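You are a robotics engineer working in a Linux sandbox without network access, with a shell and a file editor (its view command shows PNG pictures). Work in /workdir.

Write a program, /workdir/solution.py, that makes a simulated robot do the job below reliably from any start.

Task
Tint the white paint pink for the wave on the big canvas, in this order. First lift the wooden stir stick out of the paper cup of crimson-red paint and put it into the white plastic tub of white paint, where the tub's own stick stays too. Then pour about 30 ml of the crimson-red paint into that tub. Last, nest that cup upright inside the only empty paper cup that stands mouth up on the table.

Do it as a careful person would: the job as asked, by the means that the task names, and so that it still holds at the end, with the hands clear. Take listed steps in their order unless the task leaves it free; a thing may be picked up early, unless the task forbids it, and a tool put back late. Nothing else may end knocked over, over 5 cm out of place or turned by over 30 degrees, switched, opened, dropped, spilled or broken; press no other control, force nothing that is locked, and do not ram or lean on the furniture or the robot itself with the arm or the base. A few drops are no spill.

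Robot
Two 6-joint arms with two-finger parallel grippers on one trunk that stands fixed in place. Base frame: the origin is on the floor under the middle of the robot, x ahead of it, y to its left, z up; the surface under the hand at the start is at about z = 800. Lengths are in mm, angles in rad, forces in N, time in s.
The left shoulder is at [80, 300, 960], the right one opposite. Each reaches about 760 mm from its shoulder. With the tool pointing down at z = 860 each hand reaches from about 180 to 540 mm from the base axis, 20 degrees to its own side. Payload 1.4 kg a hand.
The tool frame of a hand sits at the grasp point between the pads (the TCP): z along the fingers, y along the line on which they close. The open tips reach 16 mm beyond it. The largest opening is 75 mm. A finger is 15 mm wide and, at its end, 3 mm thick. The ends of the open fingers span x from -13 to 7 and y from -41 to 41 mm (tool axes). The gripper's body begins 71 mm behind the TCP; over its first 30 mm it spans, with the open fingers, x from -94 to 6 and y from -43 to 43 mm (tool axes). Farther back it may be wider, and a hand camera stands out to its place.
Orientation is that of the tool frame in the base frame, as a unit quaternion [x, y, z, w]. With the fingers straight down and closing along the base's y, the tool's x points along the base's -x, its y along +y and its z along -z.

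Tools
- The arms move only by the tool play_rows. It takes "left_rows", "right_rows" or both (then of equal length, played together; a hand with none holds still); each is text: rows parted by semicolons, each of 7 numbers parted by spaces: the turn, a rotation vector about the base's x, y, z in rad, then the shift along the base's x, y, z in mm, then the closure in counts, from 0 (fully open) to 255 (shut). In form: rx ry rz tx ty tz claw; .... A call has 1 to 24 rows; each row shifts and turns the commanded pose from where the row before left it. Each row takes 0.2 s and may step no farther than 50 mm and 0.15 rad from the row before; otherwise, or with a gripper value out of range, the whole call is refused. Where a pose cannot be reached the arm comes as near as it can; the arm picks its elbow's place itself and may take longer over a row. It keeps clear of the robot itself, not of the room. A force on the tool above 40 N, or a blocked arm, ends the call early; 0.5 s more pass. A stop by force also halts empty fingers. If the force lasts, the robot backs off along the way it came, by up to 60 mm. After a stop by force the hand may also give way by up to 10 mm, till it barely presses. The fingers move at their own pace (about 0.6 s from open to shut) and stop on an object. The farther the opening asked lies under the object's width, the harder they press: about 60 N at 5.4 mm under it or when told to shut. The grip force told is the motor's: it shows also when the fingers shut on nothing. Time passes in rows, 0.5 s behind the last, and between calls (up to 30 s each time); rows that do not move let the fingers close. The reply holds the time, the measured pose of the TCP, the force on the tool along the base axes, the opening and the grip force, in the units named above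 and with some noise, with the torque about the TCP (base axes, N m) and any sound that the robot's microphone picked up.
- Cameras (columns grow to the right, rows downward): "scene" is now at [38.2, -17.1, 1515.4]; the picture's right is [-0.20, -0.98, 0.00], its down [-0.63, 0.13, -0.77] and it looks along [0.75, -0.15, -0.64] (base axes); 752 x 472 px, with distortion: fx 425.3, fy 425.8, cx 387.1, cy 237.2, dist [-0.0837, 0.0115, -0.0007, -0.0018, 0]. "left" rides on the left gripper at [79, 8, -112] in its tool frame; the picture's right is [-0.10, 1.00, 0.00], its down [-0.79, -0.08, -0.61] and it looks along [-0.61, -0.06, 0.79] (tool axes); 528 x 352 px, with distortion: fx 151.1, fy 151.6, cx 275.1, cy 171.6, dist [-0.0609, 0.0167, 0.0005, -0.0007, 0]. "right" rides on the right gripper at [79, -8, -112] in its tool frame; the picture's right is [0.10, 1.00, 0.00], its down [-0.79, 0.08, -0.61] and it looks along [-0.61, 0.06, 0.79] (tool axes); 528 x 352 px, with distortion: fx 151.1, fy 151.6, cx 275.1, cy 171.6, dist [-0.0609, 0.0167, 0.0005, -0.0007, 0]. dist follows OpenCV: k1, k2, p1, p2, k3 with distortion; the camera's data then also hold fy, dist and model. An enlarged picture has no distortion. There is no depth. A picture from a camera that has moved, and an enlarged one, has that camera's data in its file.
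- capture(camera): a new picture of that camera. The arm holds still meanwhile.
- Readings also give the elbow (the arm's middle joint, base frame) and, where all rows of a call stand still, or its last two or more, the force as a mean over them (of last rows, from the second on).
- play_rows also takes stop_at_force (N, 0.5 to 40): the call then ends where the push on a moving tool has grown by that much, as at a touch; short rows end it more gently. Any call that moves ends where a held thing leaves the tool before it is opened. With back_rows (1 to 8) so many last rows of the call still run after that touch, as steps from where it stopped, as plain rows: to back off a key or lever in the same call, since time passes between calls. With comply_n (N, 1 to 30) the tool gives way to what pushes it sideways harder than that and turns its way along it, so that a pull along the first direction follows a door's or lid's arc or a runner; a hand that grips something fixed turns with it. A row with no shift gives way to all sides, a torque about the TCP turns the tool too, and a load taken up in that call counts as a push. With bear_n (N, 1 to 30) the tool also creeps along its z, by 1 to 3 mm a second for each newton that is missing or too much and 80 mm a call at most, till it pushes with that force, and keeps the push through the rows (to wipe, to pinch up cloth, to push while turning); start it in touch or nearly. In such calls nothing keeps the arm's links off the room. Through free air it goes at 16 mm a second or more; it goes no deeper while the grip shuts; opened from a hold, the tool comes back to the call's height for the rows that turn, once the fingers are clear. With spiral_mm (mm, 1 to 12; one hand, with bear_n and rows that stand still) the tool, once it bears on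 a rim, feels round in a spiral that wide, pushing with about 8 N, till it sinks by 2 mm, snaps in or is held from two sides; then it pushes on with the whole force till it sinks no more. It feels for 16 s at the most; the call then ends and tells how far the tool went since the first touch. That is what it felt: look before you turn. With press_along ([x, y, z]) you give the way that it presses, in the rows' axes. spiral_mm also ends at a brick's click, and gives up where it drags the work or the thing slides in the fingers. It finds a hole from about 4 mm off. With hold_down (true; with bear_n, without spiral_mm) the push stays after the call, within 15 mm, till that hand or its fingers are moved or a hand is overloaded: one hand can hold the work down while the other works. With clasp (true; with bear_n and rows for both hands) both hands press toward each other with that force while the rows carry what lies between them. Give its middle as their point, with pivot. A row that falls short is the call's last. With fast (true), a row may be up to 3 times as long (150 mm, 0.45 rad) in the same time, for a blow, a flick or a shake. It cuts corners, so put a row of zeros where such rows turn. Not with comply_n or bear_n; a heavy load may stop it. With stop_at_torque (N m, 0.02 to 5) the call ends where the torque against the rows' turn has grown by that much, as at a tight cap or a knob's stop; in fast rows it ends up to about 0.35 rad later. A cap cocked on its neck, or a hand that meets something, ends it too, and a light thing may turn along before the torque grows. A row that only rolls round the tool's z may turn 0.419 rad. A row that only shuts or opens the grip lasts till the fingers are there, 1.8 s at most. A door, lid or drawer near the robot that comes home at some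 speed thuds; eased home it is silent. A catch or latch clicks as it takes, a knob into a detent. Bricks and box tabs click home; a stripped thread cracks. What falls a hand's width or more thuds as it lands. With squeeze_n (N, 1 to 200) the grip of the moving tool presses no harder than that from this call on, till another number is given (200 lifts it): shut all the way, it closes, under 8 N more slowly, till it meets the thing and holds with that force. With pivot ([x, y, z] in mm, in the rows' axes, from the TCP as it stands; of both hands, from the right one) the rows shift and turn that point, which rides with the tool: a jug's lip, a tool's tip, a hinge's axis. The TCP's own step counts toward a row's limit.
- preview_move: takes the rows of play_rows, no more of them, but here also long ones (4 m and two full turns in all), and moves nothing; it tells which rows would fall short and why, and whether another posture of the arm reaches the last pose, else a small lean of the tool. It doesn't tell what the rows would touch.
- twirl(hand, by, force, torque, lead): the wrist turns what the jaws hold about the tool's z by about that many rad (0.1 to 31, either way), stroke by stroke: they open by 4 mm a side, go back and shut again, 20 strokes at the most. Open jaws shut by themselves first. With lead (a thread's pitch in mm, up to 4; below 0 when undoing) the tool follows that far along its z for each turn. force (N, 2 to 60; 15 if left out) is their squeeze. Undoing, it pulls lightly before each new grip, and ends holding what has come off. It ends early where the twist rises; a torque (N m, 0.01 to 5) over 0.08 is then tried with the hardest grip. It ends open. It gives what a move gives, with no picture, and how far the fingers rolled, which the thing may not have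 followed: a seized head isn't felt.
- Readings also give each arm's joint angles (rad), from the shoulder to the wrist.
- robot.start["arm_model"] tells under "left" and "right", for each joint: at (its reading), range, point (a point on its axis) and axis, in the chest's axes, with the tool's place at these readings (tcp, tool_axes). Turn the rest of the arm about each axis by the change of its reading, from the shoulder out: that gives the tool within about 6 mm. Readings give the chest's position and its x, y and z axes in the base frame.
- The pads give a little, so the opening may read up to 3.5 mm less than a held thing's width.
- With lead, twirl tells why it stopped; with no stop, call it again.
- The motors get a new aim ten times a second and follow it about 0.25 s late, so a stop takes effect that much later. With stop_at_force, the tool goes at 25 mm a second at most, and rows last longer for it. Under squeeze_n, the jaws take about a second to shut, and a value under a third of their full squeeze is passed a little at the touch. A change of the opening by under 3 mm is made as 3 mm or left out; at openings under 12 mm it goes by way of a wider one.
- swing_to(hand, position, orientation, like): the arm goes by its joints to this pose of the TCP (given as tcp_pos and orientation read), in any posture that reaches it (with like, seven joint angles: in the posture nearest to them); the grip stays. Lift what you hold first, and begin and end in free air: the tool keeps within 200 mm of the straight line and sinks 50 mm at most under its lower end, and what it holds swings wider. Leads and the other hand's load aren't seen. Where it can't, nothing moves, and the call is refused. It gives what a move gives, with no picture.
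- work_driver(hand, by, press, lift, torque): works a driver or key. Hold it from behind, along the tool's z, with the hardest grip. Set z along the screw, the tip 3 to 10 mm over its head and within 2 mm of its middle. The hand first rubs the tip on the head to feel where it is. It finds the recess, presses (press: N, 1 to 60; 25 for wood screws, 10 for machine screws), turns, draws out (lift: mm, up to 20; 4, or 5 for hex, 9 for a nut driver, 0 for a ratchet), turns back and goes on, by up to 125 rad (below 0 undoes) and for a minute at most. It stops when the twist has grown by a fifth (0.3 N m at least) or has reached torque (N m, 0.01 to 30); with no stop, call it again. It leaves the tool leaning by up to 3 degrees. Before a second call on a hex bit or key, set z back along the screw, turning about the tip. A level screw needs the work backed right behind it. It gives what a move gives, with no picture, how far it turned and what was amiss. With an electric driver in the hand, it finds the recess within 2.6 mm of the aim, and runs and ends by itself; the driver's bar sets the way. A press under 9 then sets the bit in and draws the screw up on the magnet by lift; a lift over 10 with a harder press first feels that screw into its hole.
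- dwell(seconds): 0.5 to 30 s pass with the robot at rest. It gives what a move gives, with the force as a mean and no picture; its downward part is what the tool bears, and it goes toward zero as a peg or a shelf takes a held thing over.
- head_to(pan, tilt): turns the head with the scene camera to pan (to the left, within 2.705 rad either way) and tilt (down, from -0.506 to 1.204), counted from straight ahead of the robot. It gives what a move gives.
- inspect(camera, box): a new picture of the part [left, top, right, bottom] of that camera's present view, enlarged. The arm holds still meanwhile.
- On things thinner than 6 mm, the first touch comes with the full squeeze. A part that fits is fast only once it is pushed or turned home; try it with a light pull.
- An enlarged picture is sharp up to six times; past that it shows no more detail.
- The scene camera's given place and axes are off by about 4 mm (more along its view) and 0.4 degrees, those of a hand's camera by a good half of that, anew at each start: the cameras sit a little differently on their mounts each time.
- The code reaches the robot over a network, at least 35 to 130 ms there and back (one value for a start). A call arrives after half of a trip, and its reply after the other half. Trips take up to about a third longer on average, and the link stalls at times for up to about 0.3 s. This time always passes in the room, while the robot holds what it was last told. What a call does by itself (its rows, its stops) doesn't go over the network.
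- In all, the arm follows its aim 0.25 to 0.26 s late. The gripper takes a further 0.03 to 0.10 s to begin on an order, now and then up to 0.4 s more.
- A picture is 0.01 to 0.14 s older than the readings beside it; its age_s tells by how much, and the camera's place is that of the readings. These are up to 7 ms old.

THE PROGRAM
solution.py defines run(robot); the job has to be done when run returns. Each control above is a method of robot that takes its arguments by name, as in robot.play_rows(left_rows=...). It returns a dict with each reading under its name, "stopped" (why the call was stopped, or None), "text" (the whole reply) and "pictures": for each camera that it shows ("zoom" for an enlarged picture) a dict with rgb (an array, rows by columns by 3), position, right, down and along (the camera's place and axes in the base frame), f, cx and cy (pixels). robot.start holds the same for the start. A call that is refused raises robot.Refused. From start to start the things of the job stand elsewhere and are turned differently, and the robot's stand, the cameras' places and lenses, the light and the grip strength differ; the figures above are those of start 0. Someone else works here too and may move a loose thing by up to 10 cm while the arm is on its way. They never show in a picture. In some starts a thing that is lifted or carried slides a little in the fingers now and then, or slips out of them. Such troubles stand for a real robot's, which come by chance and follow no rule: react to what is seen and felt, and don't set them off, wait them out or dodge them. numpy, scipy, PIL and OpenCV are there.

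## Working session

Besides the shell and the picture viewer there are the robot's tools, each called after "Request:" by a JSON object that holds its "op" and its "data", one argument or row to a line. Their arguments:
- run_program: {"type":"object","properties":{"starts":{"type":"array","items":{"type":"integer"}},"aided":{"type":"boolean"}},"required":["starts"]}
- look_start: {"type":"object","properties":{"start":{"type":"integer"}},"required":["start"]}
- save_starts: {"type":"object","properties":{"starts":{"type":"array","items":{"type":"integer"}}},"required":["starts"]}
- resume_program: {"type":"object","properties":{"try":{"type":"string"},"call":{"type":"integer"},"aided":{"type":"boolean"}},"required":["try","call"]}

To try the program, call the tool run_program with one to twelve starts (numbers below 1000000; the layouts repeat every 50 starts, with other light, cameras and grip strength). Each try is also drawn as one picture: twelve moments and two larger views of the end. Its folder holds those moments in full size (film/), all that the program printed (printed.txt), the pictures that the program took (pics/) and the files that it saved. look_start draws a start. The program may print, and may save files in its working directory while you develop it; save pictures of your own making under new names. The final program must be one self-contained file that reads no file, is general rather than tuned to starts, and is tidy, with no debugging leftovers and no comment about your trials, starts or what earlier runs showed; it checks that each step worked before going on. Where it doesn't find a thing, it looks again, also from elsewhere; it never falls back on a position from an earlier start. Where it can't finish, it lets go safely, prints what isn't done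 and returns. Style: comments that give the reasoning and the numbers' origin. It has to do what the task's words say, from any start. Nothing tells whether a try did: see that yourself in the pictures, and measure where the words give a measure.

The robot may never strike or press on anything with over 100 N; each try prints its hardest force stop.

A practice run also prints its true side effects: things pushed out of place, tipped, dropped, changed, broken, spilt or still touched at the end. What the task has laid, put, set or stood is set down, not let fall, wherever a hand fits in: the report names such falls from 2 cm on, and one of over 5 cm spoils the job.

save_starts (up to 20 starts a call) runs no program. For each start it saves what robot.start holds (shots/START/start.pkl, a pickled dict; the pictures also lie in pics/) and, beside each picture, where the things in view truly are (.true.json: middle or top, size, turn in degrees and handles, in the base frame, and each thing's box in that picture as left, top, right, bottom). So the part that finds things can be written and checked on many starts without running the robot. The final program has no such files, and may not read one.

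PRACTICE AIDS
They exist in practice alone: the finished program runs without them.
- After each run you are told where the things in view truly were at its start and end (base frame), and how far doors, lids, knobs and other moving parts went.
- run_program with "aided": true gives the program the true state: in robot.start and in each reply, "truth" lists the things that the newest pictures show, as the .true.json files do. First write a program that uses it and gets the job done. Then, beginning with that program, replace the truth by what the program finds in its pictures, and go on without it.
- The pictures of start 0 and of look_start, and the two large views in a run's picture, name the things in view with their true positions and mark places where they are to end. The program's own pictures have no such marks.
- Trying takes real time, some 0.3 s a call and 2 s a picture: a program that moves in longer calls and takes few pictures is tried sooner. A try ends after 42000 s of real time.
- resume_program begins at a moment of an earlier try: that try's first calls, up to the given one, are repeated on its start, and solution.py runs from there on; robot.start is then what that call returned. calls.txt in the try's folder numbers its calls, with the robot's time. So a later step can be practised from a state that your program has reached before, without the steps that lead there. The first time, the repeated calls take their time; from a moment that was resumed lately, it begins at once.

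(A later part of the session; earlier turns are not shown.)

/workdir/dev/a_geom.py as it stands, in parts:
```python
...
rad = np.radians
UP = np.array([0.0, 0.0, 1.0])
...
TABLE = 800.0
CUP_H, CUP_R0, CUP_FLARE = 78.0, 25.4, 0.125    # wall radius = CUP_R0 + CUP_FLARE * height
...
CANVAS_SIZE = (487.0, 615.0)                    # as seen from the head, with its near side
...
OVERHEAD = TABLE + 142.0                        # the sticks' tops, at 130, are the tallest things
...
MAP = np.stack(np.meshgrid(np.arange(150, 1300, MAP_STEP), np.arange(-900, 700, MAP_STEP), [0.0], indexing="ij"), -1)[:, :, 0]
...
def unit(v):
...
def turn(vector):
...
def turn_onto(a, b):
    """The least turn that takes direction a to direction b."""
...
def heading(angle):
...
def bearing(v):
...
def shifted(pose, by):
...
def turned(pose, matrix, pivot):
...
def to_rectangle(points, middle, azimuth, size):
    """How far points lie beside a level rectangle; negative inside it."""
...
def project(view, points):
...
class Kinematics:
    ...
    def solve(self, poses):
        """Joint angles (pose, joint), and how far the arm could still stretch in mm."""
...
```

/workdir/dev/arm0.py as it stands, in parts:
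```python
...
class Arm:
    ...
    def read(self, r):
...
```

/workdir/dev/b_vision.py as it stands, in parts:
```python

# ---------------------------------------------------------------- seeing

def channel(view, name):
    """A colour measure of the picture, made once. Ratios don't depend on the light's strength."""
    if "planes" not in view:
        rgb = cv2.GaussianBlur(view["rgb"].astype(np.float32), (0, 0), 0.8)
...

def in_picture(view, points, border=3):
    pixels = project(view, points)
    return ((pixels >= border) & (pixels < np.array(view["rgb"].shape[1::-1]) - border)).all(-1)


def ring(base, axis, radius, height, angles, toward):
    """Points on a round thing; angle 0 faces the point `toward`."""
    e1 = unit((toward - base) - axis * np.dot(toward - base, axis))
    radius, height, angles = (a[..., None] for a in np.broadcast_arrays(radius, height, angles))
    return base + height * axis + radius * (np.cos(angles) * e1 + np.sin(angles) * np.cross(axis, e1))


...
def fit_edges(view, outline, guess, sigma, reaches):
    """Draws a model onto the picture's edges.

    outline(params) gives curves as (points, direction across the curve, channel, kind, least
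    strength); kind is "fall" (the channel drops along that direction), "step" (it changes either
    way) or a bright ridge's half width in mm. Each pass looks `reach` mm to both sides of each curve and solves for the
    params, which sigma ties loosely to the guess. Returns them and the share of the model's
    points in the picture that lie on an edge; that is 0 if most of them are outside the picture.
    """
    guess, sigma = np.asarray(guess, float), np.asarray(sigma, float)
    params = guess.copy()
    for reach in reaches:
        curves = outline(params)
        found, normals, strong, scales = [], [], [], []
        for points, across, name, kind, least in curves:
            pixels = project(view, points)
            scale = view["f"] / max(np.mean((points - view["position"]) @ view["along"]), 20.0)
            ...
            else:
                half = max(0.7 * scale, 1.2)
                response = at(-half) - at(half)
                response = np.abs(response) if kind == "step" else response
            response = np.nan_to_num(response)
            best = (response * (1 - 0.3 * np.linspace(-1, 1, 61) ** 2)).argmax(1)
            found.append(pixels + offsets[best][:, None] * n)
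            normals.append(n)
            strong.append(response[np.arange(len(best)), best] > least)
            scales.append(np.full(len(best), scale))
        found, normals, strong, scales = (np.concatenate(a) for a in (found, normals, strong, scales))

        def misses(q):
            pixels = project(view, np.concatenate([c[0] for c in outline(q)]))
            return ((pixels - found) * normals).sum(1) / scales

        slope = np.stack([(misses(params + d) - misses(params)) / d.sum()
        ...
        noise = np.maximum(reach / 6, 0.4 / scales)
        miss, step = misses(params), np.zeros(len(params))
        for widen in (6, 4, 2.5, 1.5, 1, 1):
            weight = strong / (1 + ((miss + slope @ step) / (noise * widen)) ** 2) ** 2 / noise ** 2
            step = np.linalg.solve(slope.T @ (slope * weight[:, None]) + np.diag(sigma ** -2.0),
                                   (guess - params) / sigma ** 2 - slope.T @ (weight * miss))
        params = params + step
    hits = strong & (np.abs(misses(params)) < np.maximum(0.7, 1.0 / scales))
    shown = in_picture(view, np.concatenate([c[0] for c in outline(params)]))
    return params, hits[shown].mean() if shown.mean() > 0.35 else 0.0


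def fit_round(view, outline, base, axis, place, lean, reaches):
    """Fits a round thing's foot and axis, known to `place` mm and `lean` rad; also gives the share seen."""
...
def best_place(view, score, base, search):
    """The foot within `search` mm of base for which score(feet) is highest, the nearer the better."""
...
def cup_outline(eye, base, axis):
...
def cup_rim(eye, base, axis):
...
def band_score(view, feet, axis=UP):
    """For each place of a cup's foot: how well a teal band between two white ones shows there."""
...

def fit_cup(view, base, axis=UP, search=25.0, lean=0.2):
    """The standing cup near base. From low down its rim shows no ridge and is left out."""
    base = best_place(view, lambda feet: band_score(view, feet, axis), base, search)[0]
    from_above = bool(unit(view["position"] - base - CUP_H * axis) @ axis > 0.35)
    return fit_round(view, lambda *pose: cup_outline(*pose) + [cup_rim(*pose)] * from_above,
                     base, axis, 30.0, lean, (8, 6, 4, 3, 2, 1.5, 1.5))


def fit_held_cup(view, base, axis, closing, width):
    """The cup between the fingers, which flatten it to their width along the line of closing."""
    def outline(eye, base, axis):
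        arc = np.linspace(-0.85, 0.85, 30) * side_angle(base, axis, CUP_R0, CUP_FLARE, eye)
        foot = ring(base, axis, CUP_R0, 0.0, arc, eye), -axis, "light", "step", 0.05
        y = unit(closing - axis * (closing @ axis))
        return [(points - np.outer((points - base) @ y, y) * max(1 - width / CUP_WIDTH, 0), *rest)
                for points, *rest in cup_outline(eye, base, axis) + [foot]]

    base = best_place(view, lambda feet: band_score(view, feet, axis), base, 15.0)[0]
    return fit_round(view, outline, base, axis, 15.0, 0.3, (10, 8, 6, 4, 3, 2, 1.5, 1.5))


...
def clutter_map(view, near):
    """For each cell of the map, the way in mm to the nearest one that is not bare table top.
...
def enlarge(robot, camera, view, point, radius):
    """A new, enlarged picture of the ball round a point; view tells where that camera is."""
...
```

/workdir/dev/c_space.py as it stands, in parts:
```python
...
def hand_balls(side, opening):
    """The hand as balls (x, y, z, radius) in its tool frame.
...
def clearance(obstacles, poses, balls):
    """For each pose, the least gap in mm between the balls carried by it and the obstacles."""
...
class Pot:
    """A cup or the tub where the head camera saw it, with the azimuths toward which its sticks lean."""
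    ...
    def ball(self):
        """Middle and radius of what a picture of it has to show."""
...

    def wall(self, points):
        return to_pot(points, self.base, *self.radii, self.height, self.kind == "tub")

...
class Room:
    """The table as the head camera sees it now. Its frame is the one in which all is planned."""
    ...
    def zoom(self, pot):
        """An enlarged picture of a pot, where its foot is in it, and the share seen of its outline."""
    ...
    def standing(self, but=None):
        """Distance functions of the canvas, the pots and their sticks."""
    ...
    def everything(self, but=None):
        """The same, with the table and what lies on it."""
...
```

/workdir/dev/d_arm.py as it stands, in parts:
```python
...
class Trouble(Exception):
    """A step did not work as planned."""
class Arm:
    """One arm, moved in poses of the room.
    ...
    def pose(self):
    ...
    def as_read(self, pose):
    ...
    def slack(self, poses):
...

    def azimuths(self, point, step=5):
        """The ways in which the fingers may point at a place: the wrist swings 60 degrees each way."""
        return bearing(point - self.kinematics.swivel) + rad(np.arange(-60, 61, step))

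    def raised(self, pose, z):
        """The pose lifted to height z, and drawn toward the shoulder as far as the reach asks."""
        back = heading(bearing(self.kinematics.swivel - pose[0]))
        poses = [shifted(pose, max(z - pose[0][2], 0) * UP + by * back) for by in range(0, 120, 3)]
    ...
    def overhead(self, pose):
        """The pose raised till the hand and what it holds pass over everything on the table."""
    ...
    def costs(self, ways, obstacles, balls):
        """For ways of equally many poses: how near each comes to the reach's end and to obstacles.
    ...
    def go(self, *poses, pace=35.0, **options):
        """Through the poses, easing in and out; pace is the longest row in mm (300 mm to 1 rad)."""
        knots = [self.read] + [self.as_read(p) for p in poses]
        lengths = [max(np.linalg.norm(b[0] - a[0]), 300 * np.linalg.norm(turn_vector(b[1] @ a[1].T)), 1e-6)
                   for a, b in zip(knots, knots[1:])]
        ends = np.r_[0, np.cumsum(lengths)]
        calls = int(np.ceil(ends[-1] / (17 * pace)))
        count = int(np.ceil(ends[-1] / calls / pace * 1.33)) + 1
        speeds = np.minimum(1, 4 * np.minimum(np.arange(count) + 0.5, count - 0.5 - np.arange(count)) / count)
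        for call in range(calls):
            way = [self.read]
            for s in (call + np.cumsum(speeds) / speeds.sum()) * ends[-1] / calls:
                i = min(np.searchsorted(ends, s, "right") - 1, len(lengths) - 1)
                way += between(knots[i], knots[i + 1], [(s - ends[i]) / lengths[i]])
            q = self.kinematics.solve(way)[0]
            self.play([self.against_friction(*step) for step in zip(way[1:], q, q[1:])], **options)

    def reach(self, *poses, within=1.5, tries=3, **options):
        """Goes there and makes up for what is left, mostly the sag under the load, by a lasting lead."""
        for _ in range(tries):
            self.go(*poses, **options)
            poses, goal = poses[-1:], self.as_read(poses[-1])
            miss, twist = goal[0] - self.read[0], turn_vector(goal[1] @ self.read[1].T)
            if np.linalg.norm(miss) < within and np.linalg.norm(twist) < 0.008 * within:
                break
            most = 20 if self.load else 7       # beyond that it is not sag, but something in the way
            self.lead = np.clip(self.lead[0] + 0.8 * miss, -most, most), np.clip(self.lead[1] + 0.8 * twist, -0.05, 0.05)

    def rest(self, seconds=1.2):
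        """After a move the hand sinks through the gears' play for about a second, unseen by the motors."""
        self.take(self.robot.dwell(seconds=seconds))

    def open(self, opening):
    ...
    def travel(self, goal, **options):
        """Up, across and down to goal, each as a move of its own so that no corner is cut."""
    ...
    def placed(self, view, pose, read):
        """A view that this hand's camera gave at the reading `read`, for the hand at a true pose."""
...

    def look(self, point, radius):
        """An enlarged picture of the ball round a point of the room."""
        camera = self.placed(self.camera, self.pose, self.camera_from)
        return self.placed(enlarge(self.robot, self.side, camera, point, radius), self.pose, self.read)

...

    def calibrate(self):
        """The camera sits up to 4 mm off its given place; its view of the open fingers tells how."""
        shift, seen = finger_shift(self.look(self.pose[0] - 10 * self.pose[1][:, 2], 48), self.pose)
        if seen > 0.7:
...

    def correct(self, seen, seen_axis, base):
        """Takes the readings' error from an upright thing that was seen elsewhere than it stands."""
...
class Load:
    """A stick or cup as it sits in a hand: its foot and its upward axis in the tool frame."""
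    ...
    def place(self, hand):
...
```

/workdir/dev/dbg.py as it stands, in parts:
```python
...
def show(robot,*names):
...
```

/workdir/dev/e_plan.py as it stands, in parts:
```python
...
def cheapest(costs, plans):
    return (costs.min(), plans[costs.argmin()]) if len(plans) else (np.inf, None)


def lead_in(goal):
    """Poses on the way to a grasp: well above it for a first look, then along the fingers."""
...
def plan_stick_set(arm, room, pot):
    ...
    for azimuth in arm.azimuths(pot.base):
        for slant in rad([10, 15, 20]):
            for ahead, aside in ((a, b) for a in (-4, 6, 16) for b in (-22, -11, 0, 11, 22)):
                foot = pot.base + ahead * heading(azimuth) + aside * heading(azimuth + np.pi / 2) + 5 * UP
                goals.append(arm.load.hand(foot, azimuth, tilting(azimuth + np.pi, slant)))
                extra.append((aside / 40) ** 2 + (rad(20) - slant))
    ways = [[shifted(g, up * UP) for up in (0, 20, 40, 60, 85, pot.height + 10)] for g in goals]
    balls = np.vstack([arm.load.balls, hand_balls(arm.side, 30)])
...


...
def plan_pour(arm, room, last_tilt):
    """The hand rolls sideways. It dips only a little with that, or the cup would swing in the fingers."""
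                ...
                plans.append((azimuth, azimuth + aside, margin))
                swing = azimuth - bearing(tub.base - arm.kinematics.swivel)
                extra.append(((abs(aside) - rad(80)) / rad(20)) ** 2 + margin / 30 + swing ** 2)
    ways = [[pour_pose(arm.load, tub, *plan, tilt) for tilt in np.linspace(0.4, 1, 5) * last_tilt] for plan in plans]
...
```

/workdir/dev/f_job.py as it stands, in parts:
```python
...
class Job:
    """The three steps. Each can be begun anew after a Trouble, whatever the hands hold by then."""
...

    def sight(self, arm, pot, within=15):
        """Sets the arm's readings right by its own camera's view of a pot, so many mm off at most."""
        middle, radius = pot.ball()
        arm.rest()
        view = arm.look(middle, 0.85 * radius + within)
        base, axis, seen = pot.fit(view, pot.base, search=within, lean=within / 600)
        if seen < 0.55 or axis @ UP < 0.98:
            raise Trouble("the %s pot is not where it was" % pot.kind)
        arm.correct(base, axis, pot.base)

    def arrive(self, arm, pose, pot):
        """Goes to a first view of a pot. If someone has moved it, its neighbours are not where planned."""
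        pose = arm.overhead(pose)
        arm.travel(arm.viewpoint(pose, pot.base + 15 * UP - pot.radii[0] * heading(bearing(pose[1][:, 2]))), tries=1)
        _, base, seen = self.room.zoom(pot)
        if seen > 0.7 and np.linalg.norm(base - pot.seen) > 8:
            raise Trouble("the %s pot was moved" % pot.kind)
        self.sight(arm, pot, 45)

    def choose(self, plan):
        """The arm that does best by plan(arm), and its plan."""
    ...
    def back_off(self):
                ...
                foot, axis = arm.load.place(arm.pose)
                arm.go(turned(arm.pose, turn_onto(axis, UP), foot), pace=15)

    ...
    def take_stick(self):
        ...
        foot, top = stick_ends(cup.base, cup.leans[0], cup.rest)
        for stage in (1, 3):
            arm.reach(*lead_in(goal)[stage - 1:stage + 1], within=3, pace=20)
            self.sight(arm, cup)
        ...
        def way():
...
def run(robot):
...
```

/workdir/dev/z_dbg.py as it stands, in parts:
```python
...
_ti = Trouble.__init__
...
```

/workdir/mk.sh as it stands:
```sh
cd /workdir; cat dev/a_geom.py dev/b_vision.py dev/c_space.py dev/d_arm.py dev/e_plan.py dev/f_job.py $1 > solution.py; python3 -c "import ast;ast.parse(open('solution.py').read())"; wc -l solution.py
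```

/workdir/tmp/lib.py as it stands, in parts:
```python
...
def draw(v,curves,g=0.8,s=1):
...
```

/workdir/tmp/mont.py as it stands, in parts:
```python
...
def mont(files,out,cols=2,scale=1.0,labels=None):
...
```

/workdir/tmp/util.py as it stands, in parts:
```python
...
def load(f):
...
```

View /workdir/tmp/m0.png

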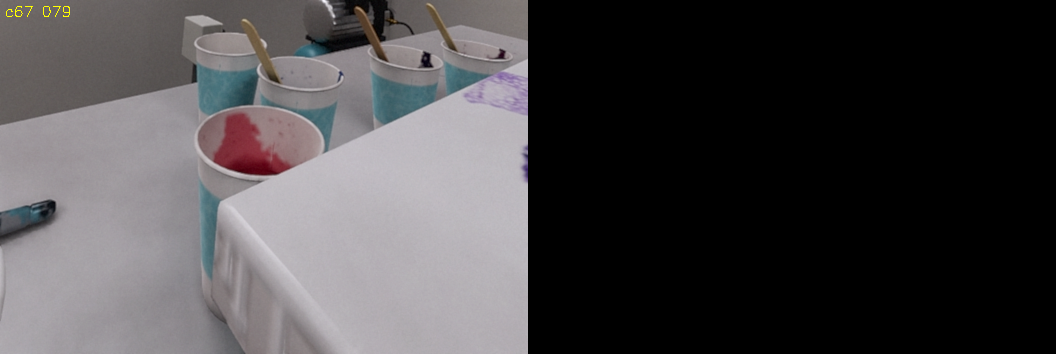

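View /workdir/tmp/m.png

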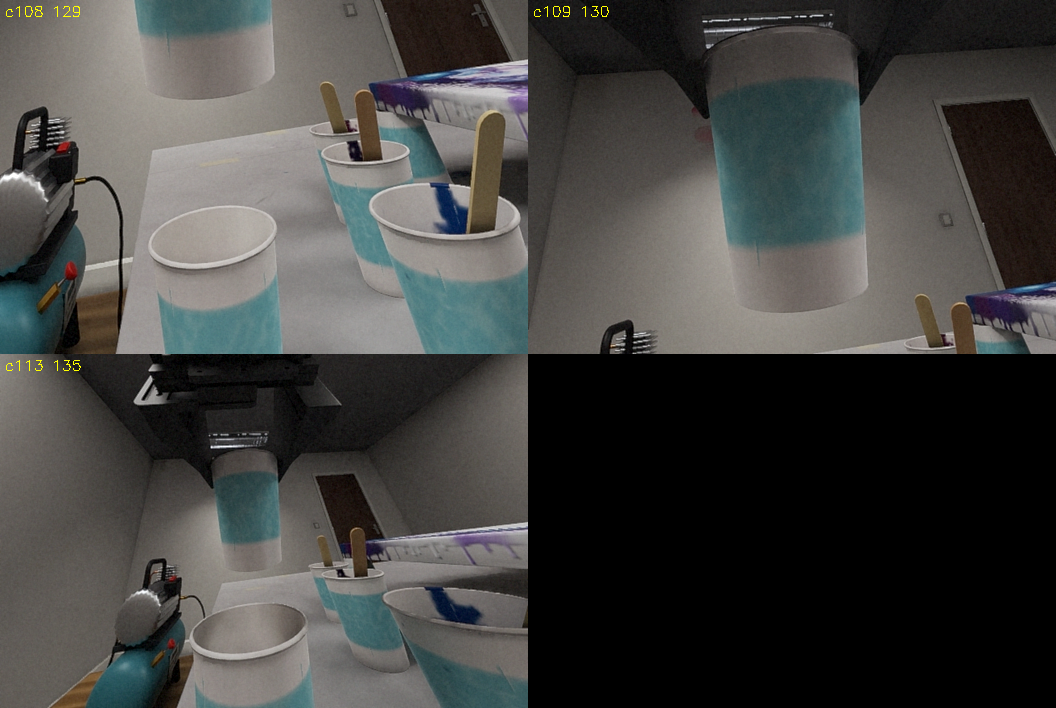

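```bash
cd /workdir && cat tmp/plan.py; cat tmp/util.py; python3 -c "
import json;print(json.dumps(json.load(open('shots/0/pics/000_scene.true.json')))[:1500])" 2>/dev/null || ls shots/0 shots/0/pics; nproc
```

```text
# offline: the planners on the saved layouts, with the things' true places
from util import *
import time,os
for _f in ('a_geom','b_vision','c_space','d_arm','e_plan'): exec(open(f'/workdir/dev/{_f}.py').read())
np.set_printoptions(suppress=True,precision=1,linewidth=200)
class R: pass
D=lambda a:round(float(np.degrees(a)))
def ap(g): return 'az%d p%d'%(D(bearing(g[1][:,2])),D(np.arcsin(-g[1][2,2])))
ref=load('runs/009_start14/pics/006_scene.png'); cl=clutter_map(ref,np.array([460,-135,800.]))
def mkroom(s):
    T=json.load(open(glob.glob(f'shots/{s}/pics/*scene.true.json')[0])); T=T if isinstance(T,list) else T['things']; t={x['name']:x for x in T}
    f=lambda n:np.array([*t[n]['centre'][:2],800.]); red=f('magenta paint cup')
    room=Room.__new__(Room); room.canvas=(red*[1,1,0]+[140,-378,0],0.); sh=np.round((red[:2]-[643,-73])/3).astype(int)
    room.clutter=np.roll(cl,sh,(0,1)); room.pots=[]
    for k,b,l in (('red',red,[148]),('empty',f('empty paper cup'),[]),('tub',f('white paint tub'),[109]),('other',red+[86,57,0],[186]),('other',red+[212,36,0],[190])):
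        p=Pot(k,b); p.leans=list(rad(l)); room.pots.append(p)
    return room
if __name__=='__main__':
 for s in map(int,sys.argv[1:]):
    r=R(); r.start=pickle.load(open(f'shots/{s}/start.pkl','rb')); arms=[Arm(r,'left'),Arm(r,'right')]; room=mkroom(s); cup=room.find('red'); tub=room.find('tub'); t0=time.time()
    best=lambda f:min(((f(a),a) for a in arms),key=lambda o:o[0][0])
    (c,g),a=best(lambda a:plan_stick_grasp(a,room,cup)); o=f'{s} {cup.base[:2]} {room.find("empty").base[:2]}'
    ft,tp=stick_ends(cup.base,cup.leans[0],cup.rest); a.load=Load('stick',g,ft,unit(tp-ft)); c,g=plan_stick_set(a,room,tub)
    tub.leans.append(bearing(g[1][:,2])+np.pi); cup.leans=[]; a.load=None
    for k in range(2):
        (c,g),a=best(lambda a:plan_cup_grasp(a,room,cup.base,grasp_styles(a,room))); o+=f' | cup {a.side[0]} {c:.1f} '+(ap(g)+' s%d'%round(np.linalg.norm((g[0]-cup.base)[:2])) if c<99 else '')
        if c>99: break
        a.load=Load('cup',g,cup.base,UP); room.pots.remove(cup); c,p=plan_nest(a,room,a.load)
        if c<=REGRASP+1: break
        c,g=plan_set_down(a,arms,room,cup.base); b=a.load.place(g)[0]; o+=f' down {c:.1f} {ap(g)} {b-cup.base}'; cup.base=b; room.pots.append(cup); a.load=None
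    if a.load:
        o+=f' nest {c:.1f} az{D(p)} sl{D(nest_way(a,a.load,room.find("empty").base,p)[1])}'; a.width=63; c,p=plan_pour(a,room,rad(66)); o+=f' pour {c:.1f} '+(f'az{D(p[0])} as{D(p[1]-p[0])} m{p[2]}' if c<99 else '')
    print(o,'%.1fs'%(time.time()-t0))
import json,cv2,numpy as np,sys,glob,pickle
sys.path.insert(0,'/workdir/tmp'); sys.path.insert(0,'/workdir/dev')
from mont import mont
def load(f):
    f=f[:-4] if f.endswith('.png') else f
    c=json.load(open(f+'.json'))
    c={k:(np.array(v) if isinstance(v,list) else v) for k,v in c.items()}
    c['rgb']=cv2.imread(f+'.png')[:,:,::-1].copy(); return c
def bgr(c,g=1.0): return (255*(c['rgb'][:,:,::-1]/255.)**g).astype('uint8').copy()
def dots(im,uv,col=(0,255,0),s=1,r=1):
    for u,v in np.reshape(uv,(-1,2)):
        if np.isfinite(u) and abs(u)<1e4 and abs(v)<1e4: cv2.circle(im,(int(round(((u+.5)*s-.5)*16)),int(round(((v+.5)*s-.5)*16))),int(r*16),col,-1,cv2.LINE_AA,4)
{"time_s": 0.0, "things": [{"name": "magenta stir stick", "centre": [675.0, -112.0, 867.0], "size": [150.0, 15.0, 2.0], "yaw": 148.0, "tilt": 55, "foot_top_z": [805.0, 928.0], "box": [362, 268, 377, 277]}, {"name": "white paint tub", "centre": [510.0, -185.0, 854.0], "size": [110.0, 107.0, 108.0], "yaw": 90.0, "tilt": 0, "foot_top_z": [800.0, 908.0], "box": [396, 293, 460, 369]}, {"name": "magenta paint cup", "centre": [693.0, -123.0, 839.0], "size": [70.0, 69.0, 78.0], "yaw": 90.0, "tilt": 0, "foot_top_z": [800.0, 878.0], "box": [360, 253, 394, 298]}, {"name": "empty paper cup", "centre": [768.0, 27.0, 839.0], "size": [70.0, 69.0, 78.0], "yaw": 87.0, "tilt": 0, "foot_top_z": [800.0, 878.0], "box": [289, 241, 322, 284]}, {"name": "white stir stick", "centre": [507.0, -176.0, 861.0], "size": [150.0, 15.0, 2.0], "yaw": 109.0, "tilt": 49, "foot_top_z":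 [804.0, 919.0], "box": [400, 323, 425, 337]}, {"name": "upturned paper cup", "centre": [654.0, -228.0, 839.0], "size": [70.0, 69.0, 78.0], "yaw": -50.0, "tilt": 180, "foot_top_z": [800.0, 878.0], "box": [410, 277, 443, 303]}, {"name": "airbrush trigger", "centre": [512.0, -35.0, 811.0], "handles": [[512.0, -39.0, 811.0]], "moves": "slides", "axis": [0.01, 1.0, -0.08], "now": -0.0, "shut_open": [0.0, 3.0]}, {"name": "airbrush", "centre": [522.0, -8.0, 808.0], "size": [182.0, 93.0, 28.0], "yaw": 179.0, "tilt": 5, "foot_top_z": [787.0, 830.0], "box": [311, 322, 363, 400]}, {"name": "blue stir stick", "centre": [758.0, -68.0, 867.0], 
2
```

```bash
cd /workdir && ls -la --time-style=full-iso solution.py runs/027_start*/calls.txt runs/027_start*/film.png; ls runs/027_start10; cat runs/027_start10/pics/135_zoom.json; grep -n 'weak' runs/027_start10/log.txt | sed -n '1,100p' | grep -E ':(11[0-9]|13[0-9]) '
```

```text
-rw-r--r-- 1 agent agent    2723 1970-01-01 00:00:00.000000000 +0000 runs/027_start0/calls.txt
-rw-r--r-- 1 agent agent 1286115 1970-01-01 00:00:00.000000000 +0000 runs/027_start0/film.png
-rw-r--r-- 1 agent agent    4515 1970-01-01 00:00:00.000000000 +0000 runs/027_start10/calls.txt
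-rw-r--r-- 1 agent agent 1295766 1970-01-01 00:00:00.000000000 +0000 runs/027_start10/film.png
-rw-r--r-- 1 agent agent    1852 1970-01-01 00:00:00.000000000 +0000 runs/027_start15/calls.txt
-rw-r--r-- 1 agent agent 1175557 1970-01-01 00:00:00.000000000 +0000 runs/027_start15/film.png
-rw-r--r-- 1 agent agent    2097 1970-01-01 00:00:00.000000000 +0000 runs/027_start2/calls.txt
-rw-r--r-- 1 agent agent 1166747 1970-01-01 00:00:00.000000000 +0000 runs/027_start2/film.png
-rw-r--r-- 1 agent agent   72653 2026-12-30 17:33:37.990099114 +0000 solution.py
calls.txt
film
film.png
log.txt
pics
printed.txt
solution.py
{"position": [663.7, 123.8, 926.9], "right": [0.0849, 0.9901, 0.1116], "down": [-0.5128, -0.0527, 0.8569], "along": [0.8543, -0.13, 0.5032], "f": 154.0, "cx": 281.4, "cy": 241.0, "age_s": 0.121}102:113    weak fit_round 0.0
126:134    weak fit_round 0.0
```

```bash
cd /workdir && cat > tmp/t1.py <<'EOF'
from lib import *
ims=[]
for f,b in (('runs/027_start10/pics/135_zoom.png',[801,107,812.]),('runs/027_start0/pics/079_zoom.png',[691,-129,800.])):
    v=load(f); b=np.array(b)
    b0,sc=best_place(v,lambda feet: band_score(v,feet,UP),b,25)
    for st in (b,b0):
        base,axis,seen=fit_round(v,lambda *p: cup_outline(*p)+[cup_rim(*p)],st,UP,30.,0.04,(8,6,4,3,2,1.5,1.5))
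        print(st,base,axis,seen,sc)
        ims.append(draw(v,cup_outline(v['position'],base,axis)+[cup_rim(v['position'],base,axis)])[::-1,::-1].copy())
mont(ims,'tmp/m.png',2,1)
EOF
python3 tmp/t1.py
```

```text
[801. 107. 812.] [803.67 114.38 815.  ] [-0.05 -0.01  1.  ] 0.8865979381443299 0.18336287747930596
[802.74 113.08 813.83] [803.7  114.35 815.01] [-0.05 -0.01  1.  ] 0.8762886597938144 0.18336287747930596
[ 691. -129.  800.] [ 691.36 -123.93  804.31] [-0.01  0.    1.  ] 0.5 0.20464044367825543
[ 690.9  -125.82  803.4 ] [ 691.38 -123.88  804.29] [-0.01  0.    1.  ] 0.5058139534883721 0.20464044367825543
```

View /workdir/tmp/m.png

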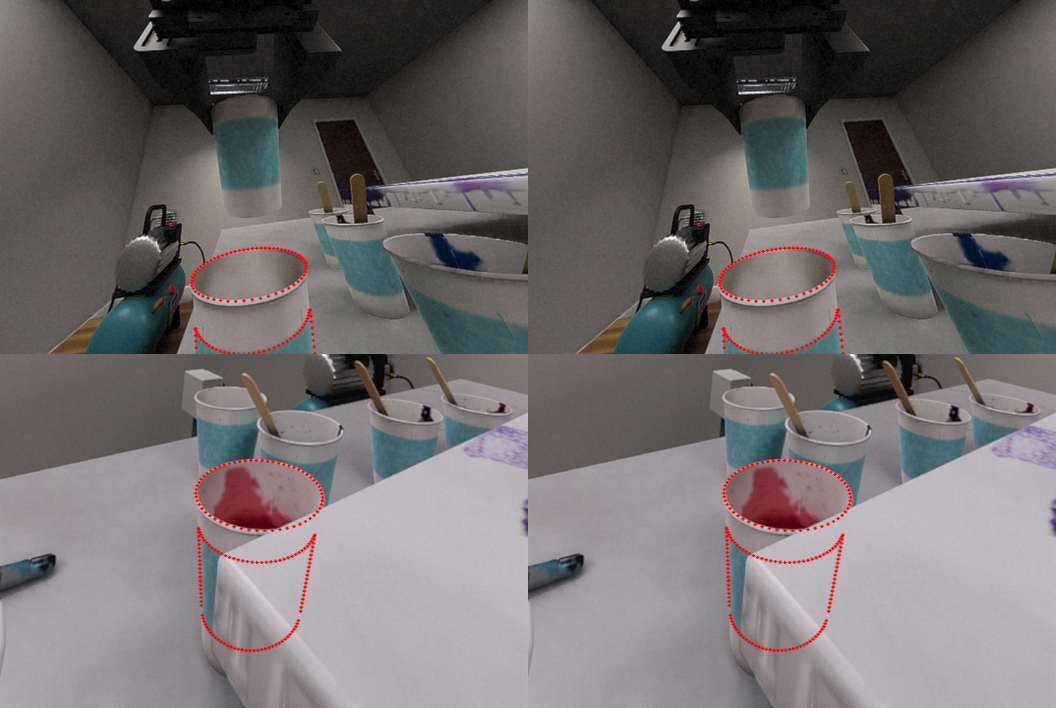

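```bash
cd /workdir && cat > tmp/ed.py <<'EOF'
def sub(f, a, b, n=1):
    f='/workdir/dev/'+f
    s=open(f).read(); assert s.count(a)>=1, (f,a); s=s.replace(a,b) if n==0 else s.replace(a,b,n); open(f,'w').write(s)
def cut(f, a, b, new):
    f='/workdir/dev/'+f
    s=open(f).read(); i=s.index(a); j=s.index(b,i) if b else len(s); open(f,'w').write(s[:i]+new+s[j:])
EOF
cd tmp && python3 - <<'EOF'
from ed import *
cut('b_vision.py','def in_picture(','def ring(','''def shows(view, points):
    """Which points lie in the picture, and behind none of the things that the view lists as screens."""
    pixels = project(view, points)
    shown = ((pixels >= 3) & (pixels < np.array(view["rgb"].shape[1::-1]) - 3)).all(-1)
    lines = view["position"] + np.linspace(0.1, 0.95, 25)[:, None, None] * (points - view["position"])
    for distance in view.get("screens", ()):
        shown &= distance(lines).min(0) > 0
    return shown


''')
sub('b_vision.py','''    way) or a bright ridge's half width in mm. Each pass looks `reach` mm to both sides of each curve and solves for the
    params, which sigma ties loosely to the guess. Returns them and the share of the model's
    points in the picture that lie on an edge; that is 0 if most of them are outside the picture.
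''','''    way) or a bright ridge's half width in mm. Each pass looks `reach` mm to both sides of each
    curve and solves for the params, which sigma ties loosely to the guess. Returns them and the
    share of the model's points in view that lie on an edge; that is 0 if too few are in view.
''')
sub('b_vision.py','''            strong.append(response[np.arange(len(best)), best] > least)''','''            strong.append((response[np.arange(len(best)), best] > least) & shows(view, points))''')
sub('b_vision.py','''    shown = in_picture(view, np.concatenate([c[0] for c in outline(params)]))
    return params, hits[shown].mean() if shown.mean() > 0.35 else 0.0''','''    shown = shows(view, np.concatenate([c[0] for c in outline(params)]))
    return params, hits[shown].mean() if shown.mean() > LEAST_SHOWN else 0.0''')
sub('b_vision.py','''# ---------------------------------------------------------------- seeing
''','''# ---------------------------------------------------------------- seeing

LEAST_SHOWN = 0.3       # of an outline; a cup's rim alone is a third of it

''')
cut('b_vision.py','def fit_cup(','def fit_held_cup','''def standing_cup_outline(eye, base, axis):
    """Seen edge on, the rim shows no ridge and is left out."""
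    from_above = bool(unit(eye - base - CUP_H * axis) @ axis > 0.12)
    return lambda *pose: cup_outline(*pose) + [cup_rim(*pose)] * from_above


def fit_cup(view, base, search=25.0, lean=0.2):
    """The standing cup near base. The search for its band misleads where that is hidden, so base is tried too."""
    guesses = (best_place(view, lambda feet: band_score(view, feet), base, search)[0], base)
    outline = standing_cup_outline(view["position"], base, UP)
    return max((fit_round(view, outline, guess, UP, 30.0, lean, (8, 6, 4, 3, 2, 1.5, 1.5)) for guess in guesses),
               key=lambda fit: fit[2])


''')
sub('c_space.py','''    def wall(self, points):''','''    def share_shown(self, view):
        """How much of its outline that view would show."""
        eye = view["position"]
        outline = tub_outline if self.kind == "tub" else standing_cup_outline(eye, self.base, UP)
        return shows(view, np.concatenate([curve[0] for curve in outline(eye, self.base, UP)])).mean()

    def wall(self, points):''')
cut('d_arm.py','    def look(self','    def calibrate','''    def view_from(self, pose, screens=()):
        """How the camera would see from a pose."""
        return dict(self.placed(self.camera, pose, self.camera_from), screens=screens)

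    def look(self, point, radius, screens=()):
        """An enlarged picture of the ball round a point of the room."""
        picture = enlarge(self.robot, self.side, self.view_from(self.pose), point, radius)
        return dict(self.placed(picture, self.pose, self.read), screens=screens)

    def viewpoint(self, pose, pot, screens):
        """The pose drawn back till the camera, which looks upward past the fingers, shows the pot well."""
        ways = heading(bearing(np.array([pose[1][:, 2], pot.base - self.kinematics.swivel])))
        poses = [shifted(pose, -back * way) for back in range(0, 150, 10) for way in ways]
        worth = [pot.share_shown(self.view_from(p, screens)) - np.linalg.norm(p[0] - pose[0]) / 1000 for p in poses]
        return poses[np.argmax(worth + np.minimum(self.slack(poses) - 5, 0) / 10)]

''')
sub('d_arm.py','''        knots = [self.read] + [self.as_read(p) for p in poses]
''','''        knots = [self.read] + [self.as_read(p) for p in poses]
        if self.kinematics.slack(knots[1:]).min() < -15:
            raise Trouble("the %s arm does not reach so far" % self.side)
''')
sub('d_arm.py','''-0.05, 0.05)

''','''-0.05, 0.05)
        if np.linalg.norm(miss) > 30:
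            raise Trouble("the %s arm fell short" % self.side)

''')
cut('f_job.py','    def sight(','    def choose(','''    def sight(self, arm, pot, within=15):
        """Sets the arm's readings right by its own camera's view of a pot, so many mm off at most."""
        middle, radius = pot.ball()
        arm.rest()
        view = arm.look(middle, 0.85 * radius + within, self.room.standing(pot))
        base, axis, seen = pot.fit(view, pot.base, search=within, lean=within / 600)
        if seen > 0.55 and axis @ UP > 0.98:
            arm.correct(base, axis, pot.base)
        elif pot.share_shown(view) > LEAST_SHOWN + 0.1:
            raise Trouble("the %s pot is not where it was" % pot.kind)

    def arrive(self, arm, pose, pot):
        """Goes to a first view of a pot. If someone has moved it, its neighbours are not where planned."""
        arm.travel(arm.viewpoint(arm.overhead(pose), pot, self.room.standing(pot)), tries=1)
        _, base, seen = self.room.zoom(pot)
        if seen > 0.7 and np.linalg.norm(base - pot.seen) > 8:
            raise Trouble("the %s pot was moved" % pot.kind)
        self.sight(arm, pot, 45)

''')
sub('f_job.py','''        for stage in (1, 3):
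            arm.reach(*lead_in(goal)[stage - 1:stage + 1], within=3, pace=20)''','''        for stages in (slice(0, 2), slice(2, 4), slice(4, 5)):
            arm.reach(*lead_in(goal)[stages], within=3, pace=20)''')
sub('f_job.py','''                arm.go(turned(arm.pose, turn_onto(axis, UP), foot), pace=15)''','''                if axis @ UP < np.cos(rad(25)):
                    arm.go(arm.raised(turned(arm.pose, turn_onto(axis, UP), foot), 0), pace=15)''')
sub('e_plan.py','''                extra.append((aside / 40) ** 2 + (rad(20) - slant))
    ways = [[shifted(g, up * UP) for up in (0, 20, 40, 60, 85, pot.height + 10)] for g in goals]''','''                extra.append((aside / 40) ** 2 + (rad(20) - slant) + arm.swing(azimuth, pot.base) ** 2)
    ways = [[shifted(g, up * UP) for up in (0, 20, 40, 60, 85, pot.height + 10, OVERHEAD - TABLE)] for g in goals]''')
sub('e_plan.py','''                swing = azimuth - bearing(tub.base - arm.kinematics.swivel)
                extra.append(((abs(aside) - rad(80)) / rad(20)) ** 2 + margin / 30 + swing ** 2)''','''                extra.append(((abs(aside) - rad(80)) / rad(20)) ** 2 + margin / 30 + arm.swing(azimuth, tub.base) ** 2)''')
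sub('d_arm.py','''    def azimuths(self, point, step=5):
        """The ways in which the fingers may point at a place: the wrist swings 60 degrees each way."""
        return bearing(point - self.kinematics.swivel) + rad(np.arange(-60, 61, step))
''','''    def azimuths(self, point, step=5):
        """The ways in which the fingers may point at a place: the wrist swings 60 degrees each way."""
        return bearing(point - self.kinematics.swivel) + rad(np.arange(-60, 61, step))

    def swing(self, azimuth, point):
        return azimuth - bearing(point - self.kinematics.swivel)
''')
EOF
cd /workdir; cat > tmp/mock.py <<'EOF'
# the whole job on a perfect kinematic robot: reports reach, gaps and how much each sight would show
from util import *
import time,os
for _f in ('a_geom','b_vision','c_space','d_arm','e_plan','f_job'): exec(open(f'/workdir/dev/{_f}.py').read())
np.set_printoptions(suppress=True,precision=0,linewidth=200)
D=lambda a:round(float(np.degrees(a)))
def ap(g): return 'az%d p%d'%(D(bearing(g[1][:,2])),D(np.arcsin(-g[1][2,2])))
ref=load('runs/009_start14/pics/006_scene.png'); cl=clutter_map(ref,np.array([460,-135,800.]))
W={}; O=[]; V=os.environ.get('V')
def say(x): O.append(x); V and print('    ',x)
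class Fake:
    class Refused(Exception): pass
    def __init__(s,start): s.start=start
    def head_to(s,**k): pass
def world(s,rng):
    T=json.load(open(glob.glob(f'shots/{s}/pics/*scene.true.json')[0]))['things']; t={x['name']:x for x in T}
    f=lambda n:np.array([*t[n]['centre'][:2],800.]); red=f('magenta paint cup'); e=np.r_[rng.normal(4,4),rng.normal(0,3),0]
    W.clear(); W.update(canvas=(red*[1,1,0]+[140,-378,0]+e,0.),clutter=np.roll(cl,np.round((red[:2]+e[:2]-[643,-73])/3).astype(int),(0,1)),rng=rng,level=63.7,e=e)
    W['pots']=[[k,b+e,list(rad(l))] for k,b,l in (('red',red,[148]),('empty',f('empty paper cup'),[]),('tub',f('white paint tub'),[109]),('other',red+[86,57,0],[186]),('other',red+[212,36,0],[190]))]
    if os.environ.get('MOVE'):
        i=rng.integers(0,3)
        for _ in range(200):
            b=W['pots'][i][1]+rng.uniform(40,100)*heading(rng.uniform(0,7)); r=60 if i==2 else 37
            if to_rectangle(b,*W['canvas'],CANVAS_SIZE)>r and all(np.linalg.norm(b-p[1])>r+(62 if p[0]=='tub' else 40) for j,p in enumerate(W['pots']) if j!=i) and W['clutter'][tuple(np.round((b-MAP[0,0])[:2]/3).astype(int))]>r-10:
                say('move %s %s'%(W['pots'][i][0],(b-W['pots'][i][1])[:2])); W['pots'][i][1]=b; break
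def _room(s,robot,canvas=None):
    s.canvas,s.clutter,s.pots=W['canvas'],W['clutter'],[]
    for k,b,l in W['pots']:
        if k!='held': p=Pot(k,b); p.leans=list(l); p.seen=b; p.level=W['level'] if k=='tub' else 42; p.wood=100*len(l); s.pots.append(p)
Room.__init__=_room
Room.zoom=lambda s,p:(None,p.base,1)
tub_level=lambda v,b:W['level']
fit_stick=lambda v,f,t,*a:(f,t,1)
Arm.against_friction=lambda s,p,a,b:p
Arm.calibrate=lambda s:None
Arm.look=lambda s,*a:None
Arm.rest=lambda s,t=1:W.update(level=67.5) if t==5 else None
def _play(s,cmds,**o):
    sl=s.kinematics.slack(cmds); where=sys._getframe(1)
    while where.f_code.co_name in ('go','reach','travel','_play'): where=where.f_back
    where=where.f_code.co_name
    if sl.min()<-8: say('SLACK %.0f in %s'%(sl.min(),where))
    room=W['job'].room
    if room:
        poses=[(p+s.offset,s.twist@a) for p,a in cmds]; near=min(room.pots,key=lambda p:np.linalg.norm((p.base-poses[-1][0])[:2]))
        g=clearance(room.everything(near if where in('take_stick','take_cup','lower_into','let_go','open','stand_stick') else None),poses,hand_balls(s.side,s.width if s.load else s.opening)).min()
        if g<0: say('GAP %.0f in %s'%(g,where))
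        if s.load and where not in('take_stick','lower_into','stand_stick'):
            g=clearance(room.standing(),poses,s.load.balls).min()
            if g<0: say('LOADGAP %.0f in %s'%(g,where))
    s.read=s.command=cmds[-1]
Arm.play=_play
def _shut(s):
    if not s.load: s.width=14.5 if s.opening<50 else 58.
Arm.shut=_shut
_g=Arm.grasp
def _grasp(s,kind,f,a):
    _g(s,kind,f,a); say('%s %s %s'%(kind,s.side[0],ap(s.pose)))
    if kind=='cup': W['pots'][0][0]='held'
    else: W['pots'][0][2]=[]
Arm.grasp=_grasp
_o=Arm.open
def _open(s,o):
    if s.load:
        f,a=s.load.place(s.pose)
        if s.load.kind=='stick': W['pots'][2][2].append(bearing(a)); say('set '+ap(s.pose))
        elif f[2]>815: W['pots'][1][0]='nested red'; say('nest %s h%.0f sl%d'%(ap(s.pose),f[2]-800,D(np.arccos(a[2]))))
        else: W['pots'][0][:2]='red',f*[1,1,0]+[0,0,800]; say('down %s'%(f[:2]))
    _o(s,o)
Arm.open=_open
def _sight(s,arm,pot,within=15):
    sh=pot.share_shown(arm.view_from(arm.pose,s.room.standing(pot)))
    if sh<0.45: say('SHARE %.2f %s'%(sh,sys._getframe(1).f_code.co_name))
    r=W['rng']; k=arm.side
    if k not in W: W[k]=(r.normal(0,4,3)+W['e'],r.normal(0,rad(1.3),3)*[1,1,0])
    out=heading(bearing(arm.pose[0]-arm.kinematics.swivel)); far=np.linalg.norm((arm.pose[0]-arm.kinematics.swivel)[:2])/700
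    arm.offset=W[k][0]+r.normal(0,1.5,3)-8*far*UP; arm.twist=turn(W[k][1]+rad(1.5)*far*np.cross(UP,out))
Job.sight=_sight
def _cl(s,arm):
    if os.environ.get('SLIDE') and W['rng'].random()<0.2:
        l=arm.load; t=turn([0,rad(W['rng'].uniform(-10,10)),0]); ax=t@l.axis; f=t@l.foot-W['rng'].uniform(0,4)*ax
        arm.load=Load(l.kind,(np.zeros(3),np.eye(3)),f,ax); say('slide')
Job.check_load=_cl
_tip=Job.tip
def _t(s,arm,last):
    _tip(s,arm,last); p=plan_pour(arm,s.room,last)[1]; say('pour az%d as%d m%d'%(D(p[0]),D(p[1]-p[0]),p[2]) if p else 'pour')
Job.tip=_t
_ji=Job.__init__
def _j(s,r): _ji(s,r); W['job']=s
Job.__init__=_j
import builtins
if __name__=='__main__':
    seed=int(os.environ.get('SEED',0)); pr=builtins.print
    for s in map(int,sys.argv[1:]):
        O.clear(); t0=time.time(); world(s,np.random.default_rng([s,seed]))
        print=lambda *a:(pr(*a) if V else O.append(' '.join(map(str,a)).upper()))
        run(Fake(pickle.load(open(f'shots/{s}/start.pkl','rb'))))
        o=[x for i,x in enumerate(O) if x not in O[:i] and not x.startswith('DONE')]
        pr(s,'; '.join(o),'%.0fs'%(time.time()-t0),flush=True)
EOF
cat > tmp/mockall.sh <<'EOF'
cd /workdir; export OMP_NUM_THREADS=1 OPENBLAS_NUM_THREADS=1
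python3 tmp/mock.py $(seq 0 2 39) > tmp/mk_a.txt 2>&1 & python3 tmp/mock.py $(seq 1 2 39) > tmp/mk_b.txt 2>&1; wait; sort -n tmp/mk_a.txt tmp/mk_b.txt > tmp/mk.txt
EOF
time python3 tmp/mock.py 0 2 10 15
```

```text
0 stick l az-32 p25; SETBACK: THE LEFT ARM DOES NOT REACH SO FAR; NOT DONE: THE STICK IS NOT IN THE TUB; THE PAINT IS NOT POURED; THE CUP IS NOT NESTED 2s
2 stick l az-32 p25; SETBACK: THE LEFT ARM DOES NOT REACH SO FAR; NOT DONE: THE STICK IS NOT IN THE TUB; THE PAINT IS NOT POURED; THE CUP IS NOT NESTED 2s
10 stick l az-32 p25; set az-54 p40; cup l az-13 p19; pour az-44 as80 m18; SHARE 0.35 lower_into; nest az-5 p13 h27 sl6 3s
15 stick l az-32 p20; set az-57 p35; cup r az-12 p28; down [671. -66.]; cup l az-46 p21; pour az-47 as80 m18; SHARE 0.38 lower_into; nest az-9 p16 h27 sl5 17s
real	0m23.515s
user	0m22.489s
sys	0m1.077s
```

```bash
cd /workdir && python3 - <<'EOF'
s=open('tmp/mock.py').read()
s=s.replace("import builtins","""_ti=Trouble.__init__
def _tinit(s,*a):
    f=sys._getframe(1); n=[]
    while f and len(n)<4: n.append('%s:%d'%(f.f_code.co_name,f.f_lineno)); f=f.f_back
    if 'reach so' in a[0]:
        k=sys._getframe(1).f_locals['knots']; km=sys._getframe(1).f_locals['self'].kinematics
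        say('@'+'<'.join(n)+str([(p[0],ap(p)) for p in k[-1:]])+str(km.slack(k))+str(np.degrees(km.solve(k[-1:])[0])))
    _ti(s,*a)
Trouble.__init__=_tinit
import builtins""")
open('tmp/mock.py','w').write(s)
EOF
python3 tmp/mock.py 0 2; python3 -c "
import pickle,numpy as np;s=pickle.load(open('/workdir/shots/0/start.pkl','rb'));print(np.degrees(s['arm_model']['left']['range']).round())"
```

```text
0 stick l az-32 p25; @go:114<travel:156<stand_stick:170<move_stick:182[(array([ 413.,  -71., 1085.]), 'az-104 p50')][ 11. -37.][[-39.  51.  14.  96.  54.  62.]]; SETBACK: THE LEFT ARM DOES NOT REACH SO FAR; @go:114<travel:156<stand_stick:170<move_stick:182[(array([ 412.,  -70., 1084.]), 'az-104 p50')][  8. -35.][[-39.  51.  14.  96.  54.  62.]]; @go:114<travel:156<stand_stick:170<move_stick:182[(array([ 414.,  -68., 1085.]), 'az-104 p50')][ 10. -36.][[-39.  51.  14.  96.  54.  63.]]; @go:114<travel:156<stand_stick:170<move_stick:182[(array([ 412.,  -67., 1084.]), 'az-104 p50')][  8. -34.][[-39.  51.  14.  96.  54.  63.]]; @go:114<travel:156<stand_stick:170<move_stick:182[(array([ 413.,  -70., 1084.]), 'az-104 p50')][ 10. -35.][[-39.  51.  14.  96.  54.  62.]]; @go:114<reach:132<travel:157<arrive:61[(array([ 480.,   28., 1084.]), 'az-91 p49')][  7. -29.][[-25.  50.  14.  96.  53.  63.]]; NOT DONE: THE STICK IS NOT IN THE TUB; THE PAINT IS NOT POURED; THE CUP IS NOT NESTED 2s
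2 stick l az-32 p25; @go:114<travel:156<stand_stick:170<move_stick:182[(array([ 416.,  -59., 1074.]), 'az-106 p48')][  9. -30.][[-37.  52.  14.  97.  51.  64.]]; SETBACK: THE LEFT ARM DOES NOT REACH SO FAR; @go:114<travel:156<stand_stick:170<move_stick:182[(array([ 416.,  -57., 1074.]), 'az-106 p48')][  8. -31.][[-37.  52.  14.  97.  51.  64.]]; @go:114<travel:156<stand_stick:170<move_stick:182[(array([ 416.,  -58., 1077.]), 'az-106 p48')][  7. -31.][[-37.  51.  14.  97.  51.  64.]]; @go:114<travel:156<stand_stick:170<move_stick:182[(array([ 419.,  -60., 1075.]), 'az-106 p48')][  9. -32.][[-37.  52.  14.  97.  51.  64.]]; @go:114<travel:156<stand_stick:170<move_stick:182[(array([ 415.,  -60., 1074.]), 'az-106 p48')][ 10. -30.][[-37.  52.  14.  97.  51.  64.]]; @go:114<reach:132<travel:157<arrive:61[(array([ 491.,   33., 1074.]), 'az-93 p48')][  6. -32.][[-23.  52.  14.  97.  51.  64.]]; NOT DONE: THE STICK IS NOT IN THE TUB; THE PAINT IS NOT POURED; THE CUP IS NOT NESTED 1s
[[-148.  173.]
 [ -88.  118.]
 [   0.    0.]
 [   2.  175.]
 [ -88.   88.]
 [   2.  178.]
 [-118.  118.]]
```

```bash
cd /workdir/tmp && python3 - <<'EOF'
from ed import *
sub('e_plan.py','''    return (costs.min(), plans[costs.argmin()]) if len(plans) else (np.inf, None)''','''    return (costs.min(), plans[costs.argmin()]) if np.isfinite(costs).any() else (np.inf, None)''')
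sub('e_plan.py','''rad([10, 15, 20]):
            for ahead''','''rad([12, 20, 26, 32]):
            for ahead''')
sub('e_plan.py','''(rad(20) - slant) + arm''','''2 * abs(rad(20) - slant) + arm''')
sub('e_plan.py',''', pot.height + 10, OVERHEAD - TABLE)]''',''', pot.height + 12)]''')
EOF
cd /workdir; time sh tmp/mockall.sh; cut -c1-330 tmp/mk.txt
```

```text
                                                                                               ~^^^^^^^^^^^^^^^^^
                                                                                               ~^^^^^^^^^^^^^^^^^
               ~~~~~^^^^^^^^^^^^^^^^^^^^^^
               ~~~~~^^^^^^^^^^^^^^^^^^^^^^
    D=lambda a:round(float(np.degrees(a)))
    D=lambda a:round(float(np.degrees(a)))
    elif f[2]>815: W['pots'][1][0]='nested red'; say('nest %s h%.0f sl%d'%(ap(s.pose),f[2]-800,D(np.arccos(a[2]))))
    elif f[2]>815: W['pots'][1][0]='nested red'; say('nest %s h%.0f sl%d'%(ap(s.pose),f[2]-800,D(np.arccos(a[2]))))
    run(Fake(pickle.load(open(f'shots/{s}/start.pkl','rb'))))
    run(Fake(pickle.load(open(f'shots/{s}/start.pkl','rb'))))
    ~~~^^^^^^^^^^^^^^^^^^^^^^^^^^^^^^^^^^^^^^^^^^^^^^^^^^^^^^
    ~~~^^^^^^^^^^^^^^^^^^^^^^^^^^^^^^^^^^^^^^^^^^^^^^^^^^^^^^
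  File "/workdir/tmp/mock.py", line 106, in <module>
  File "/workdir/tmp/mock.py", line 106, in <module>
  File "/workdir/tmp/mock.py", line 6, in <lambda>
  File "/workdir/tmp/mock.py", line 6, in <lambda>
  File "/workdir/tmp/mock.py", line 67, in _open
  File "/workdir/tmp/mock.py", line 67, in _open
  File "<string>", line 116, in attempt
  File "<string>", line 116, in attempt
  File "<string>", line 295, in lower_into
  File "<string>", line 295, in lower_into
  File "<string>", line 302, in nest
  File "<string>", line 302, in nest
  File "<string>", line 311, in run
  File "<string>", line 311, in run
  File "<string>", line 93, in let_go
  File "<string>", line 93, in let_go
  elif f[2]>815: W['pots'][1][0]='nested red'; say('nest %s h%.0f sl%d'%(ap(s.pose),f[2]-800,D(np.arccos(a[2]))))
  elif f[2]>815: W['pots'][1][0]='nested red'; say('nest %s h%.0f sl%d'%(ap(s.pose),f[2]-800,D(np.arccos(a[2]))))
/workdir/tmp/mock.py:67: RuntimeWarning: invalid value encountered in arccos
/workdir/tmp/mock.py:67: RuntimeWarning: invalid value encountered in arccos
0 stick l az-32 p25; set az-57 p34; cup r az-12 p28; down [678. -63.]; cup l az-42 p21; pour az-47 as80 m18; SHARE 0.35 lower_into; nest az-21 p18 h27 sl3 16s
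Traceback (most recent call last):
Traceback (most recent call last):
ValueError: cannot convert float NaN to integer
ValueError: cannot convert float NaN to integer
1 stick l az-32 p25; set az-59 p40; cup l az-12 p19; pour az-44 as80 m18; SHARE 0.30 lower_into; nest az7 p19 h27 sl0 4s
2 stick l az-32 p25; set az-57 p40; cup r az-15 p19; pour az14 as80 m18; SHARE 0.33 lower_into; nest az20 p16 h27 sl3 4s
3 stick l az-32 p25; set az-55 p40; cup l az-12 p19; pour az-50 as80 m18; SHARE 0.35 lower_into; nest az2 p19 h27 sl0 3s
real	0m23.898s
user	0m33.030s
sys	0m1.796s
```

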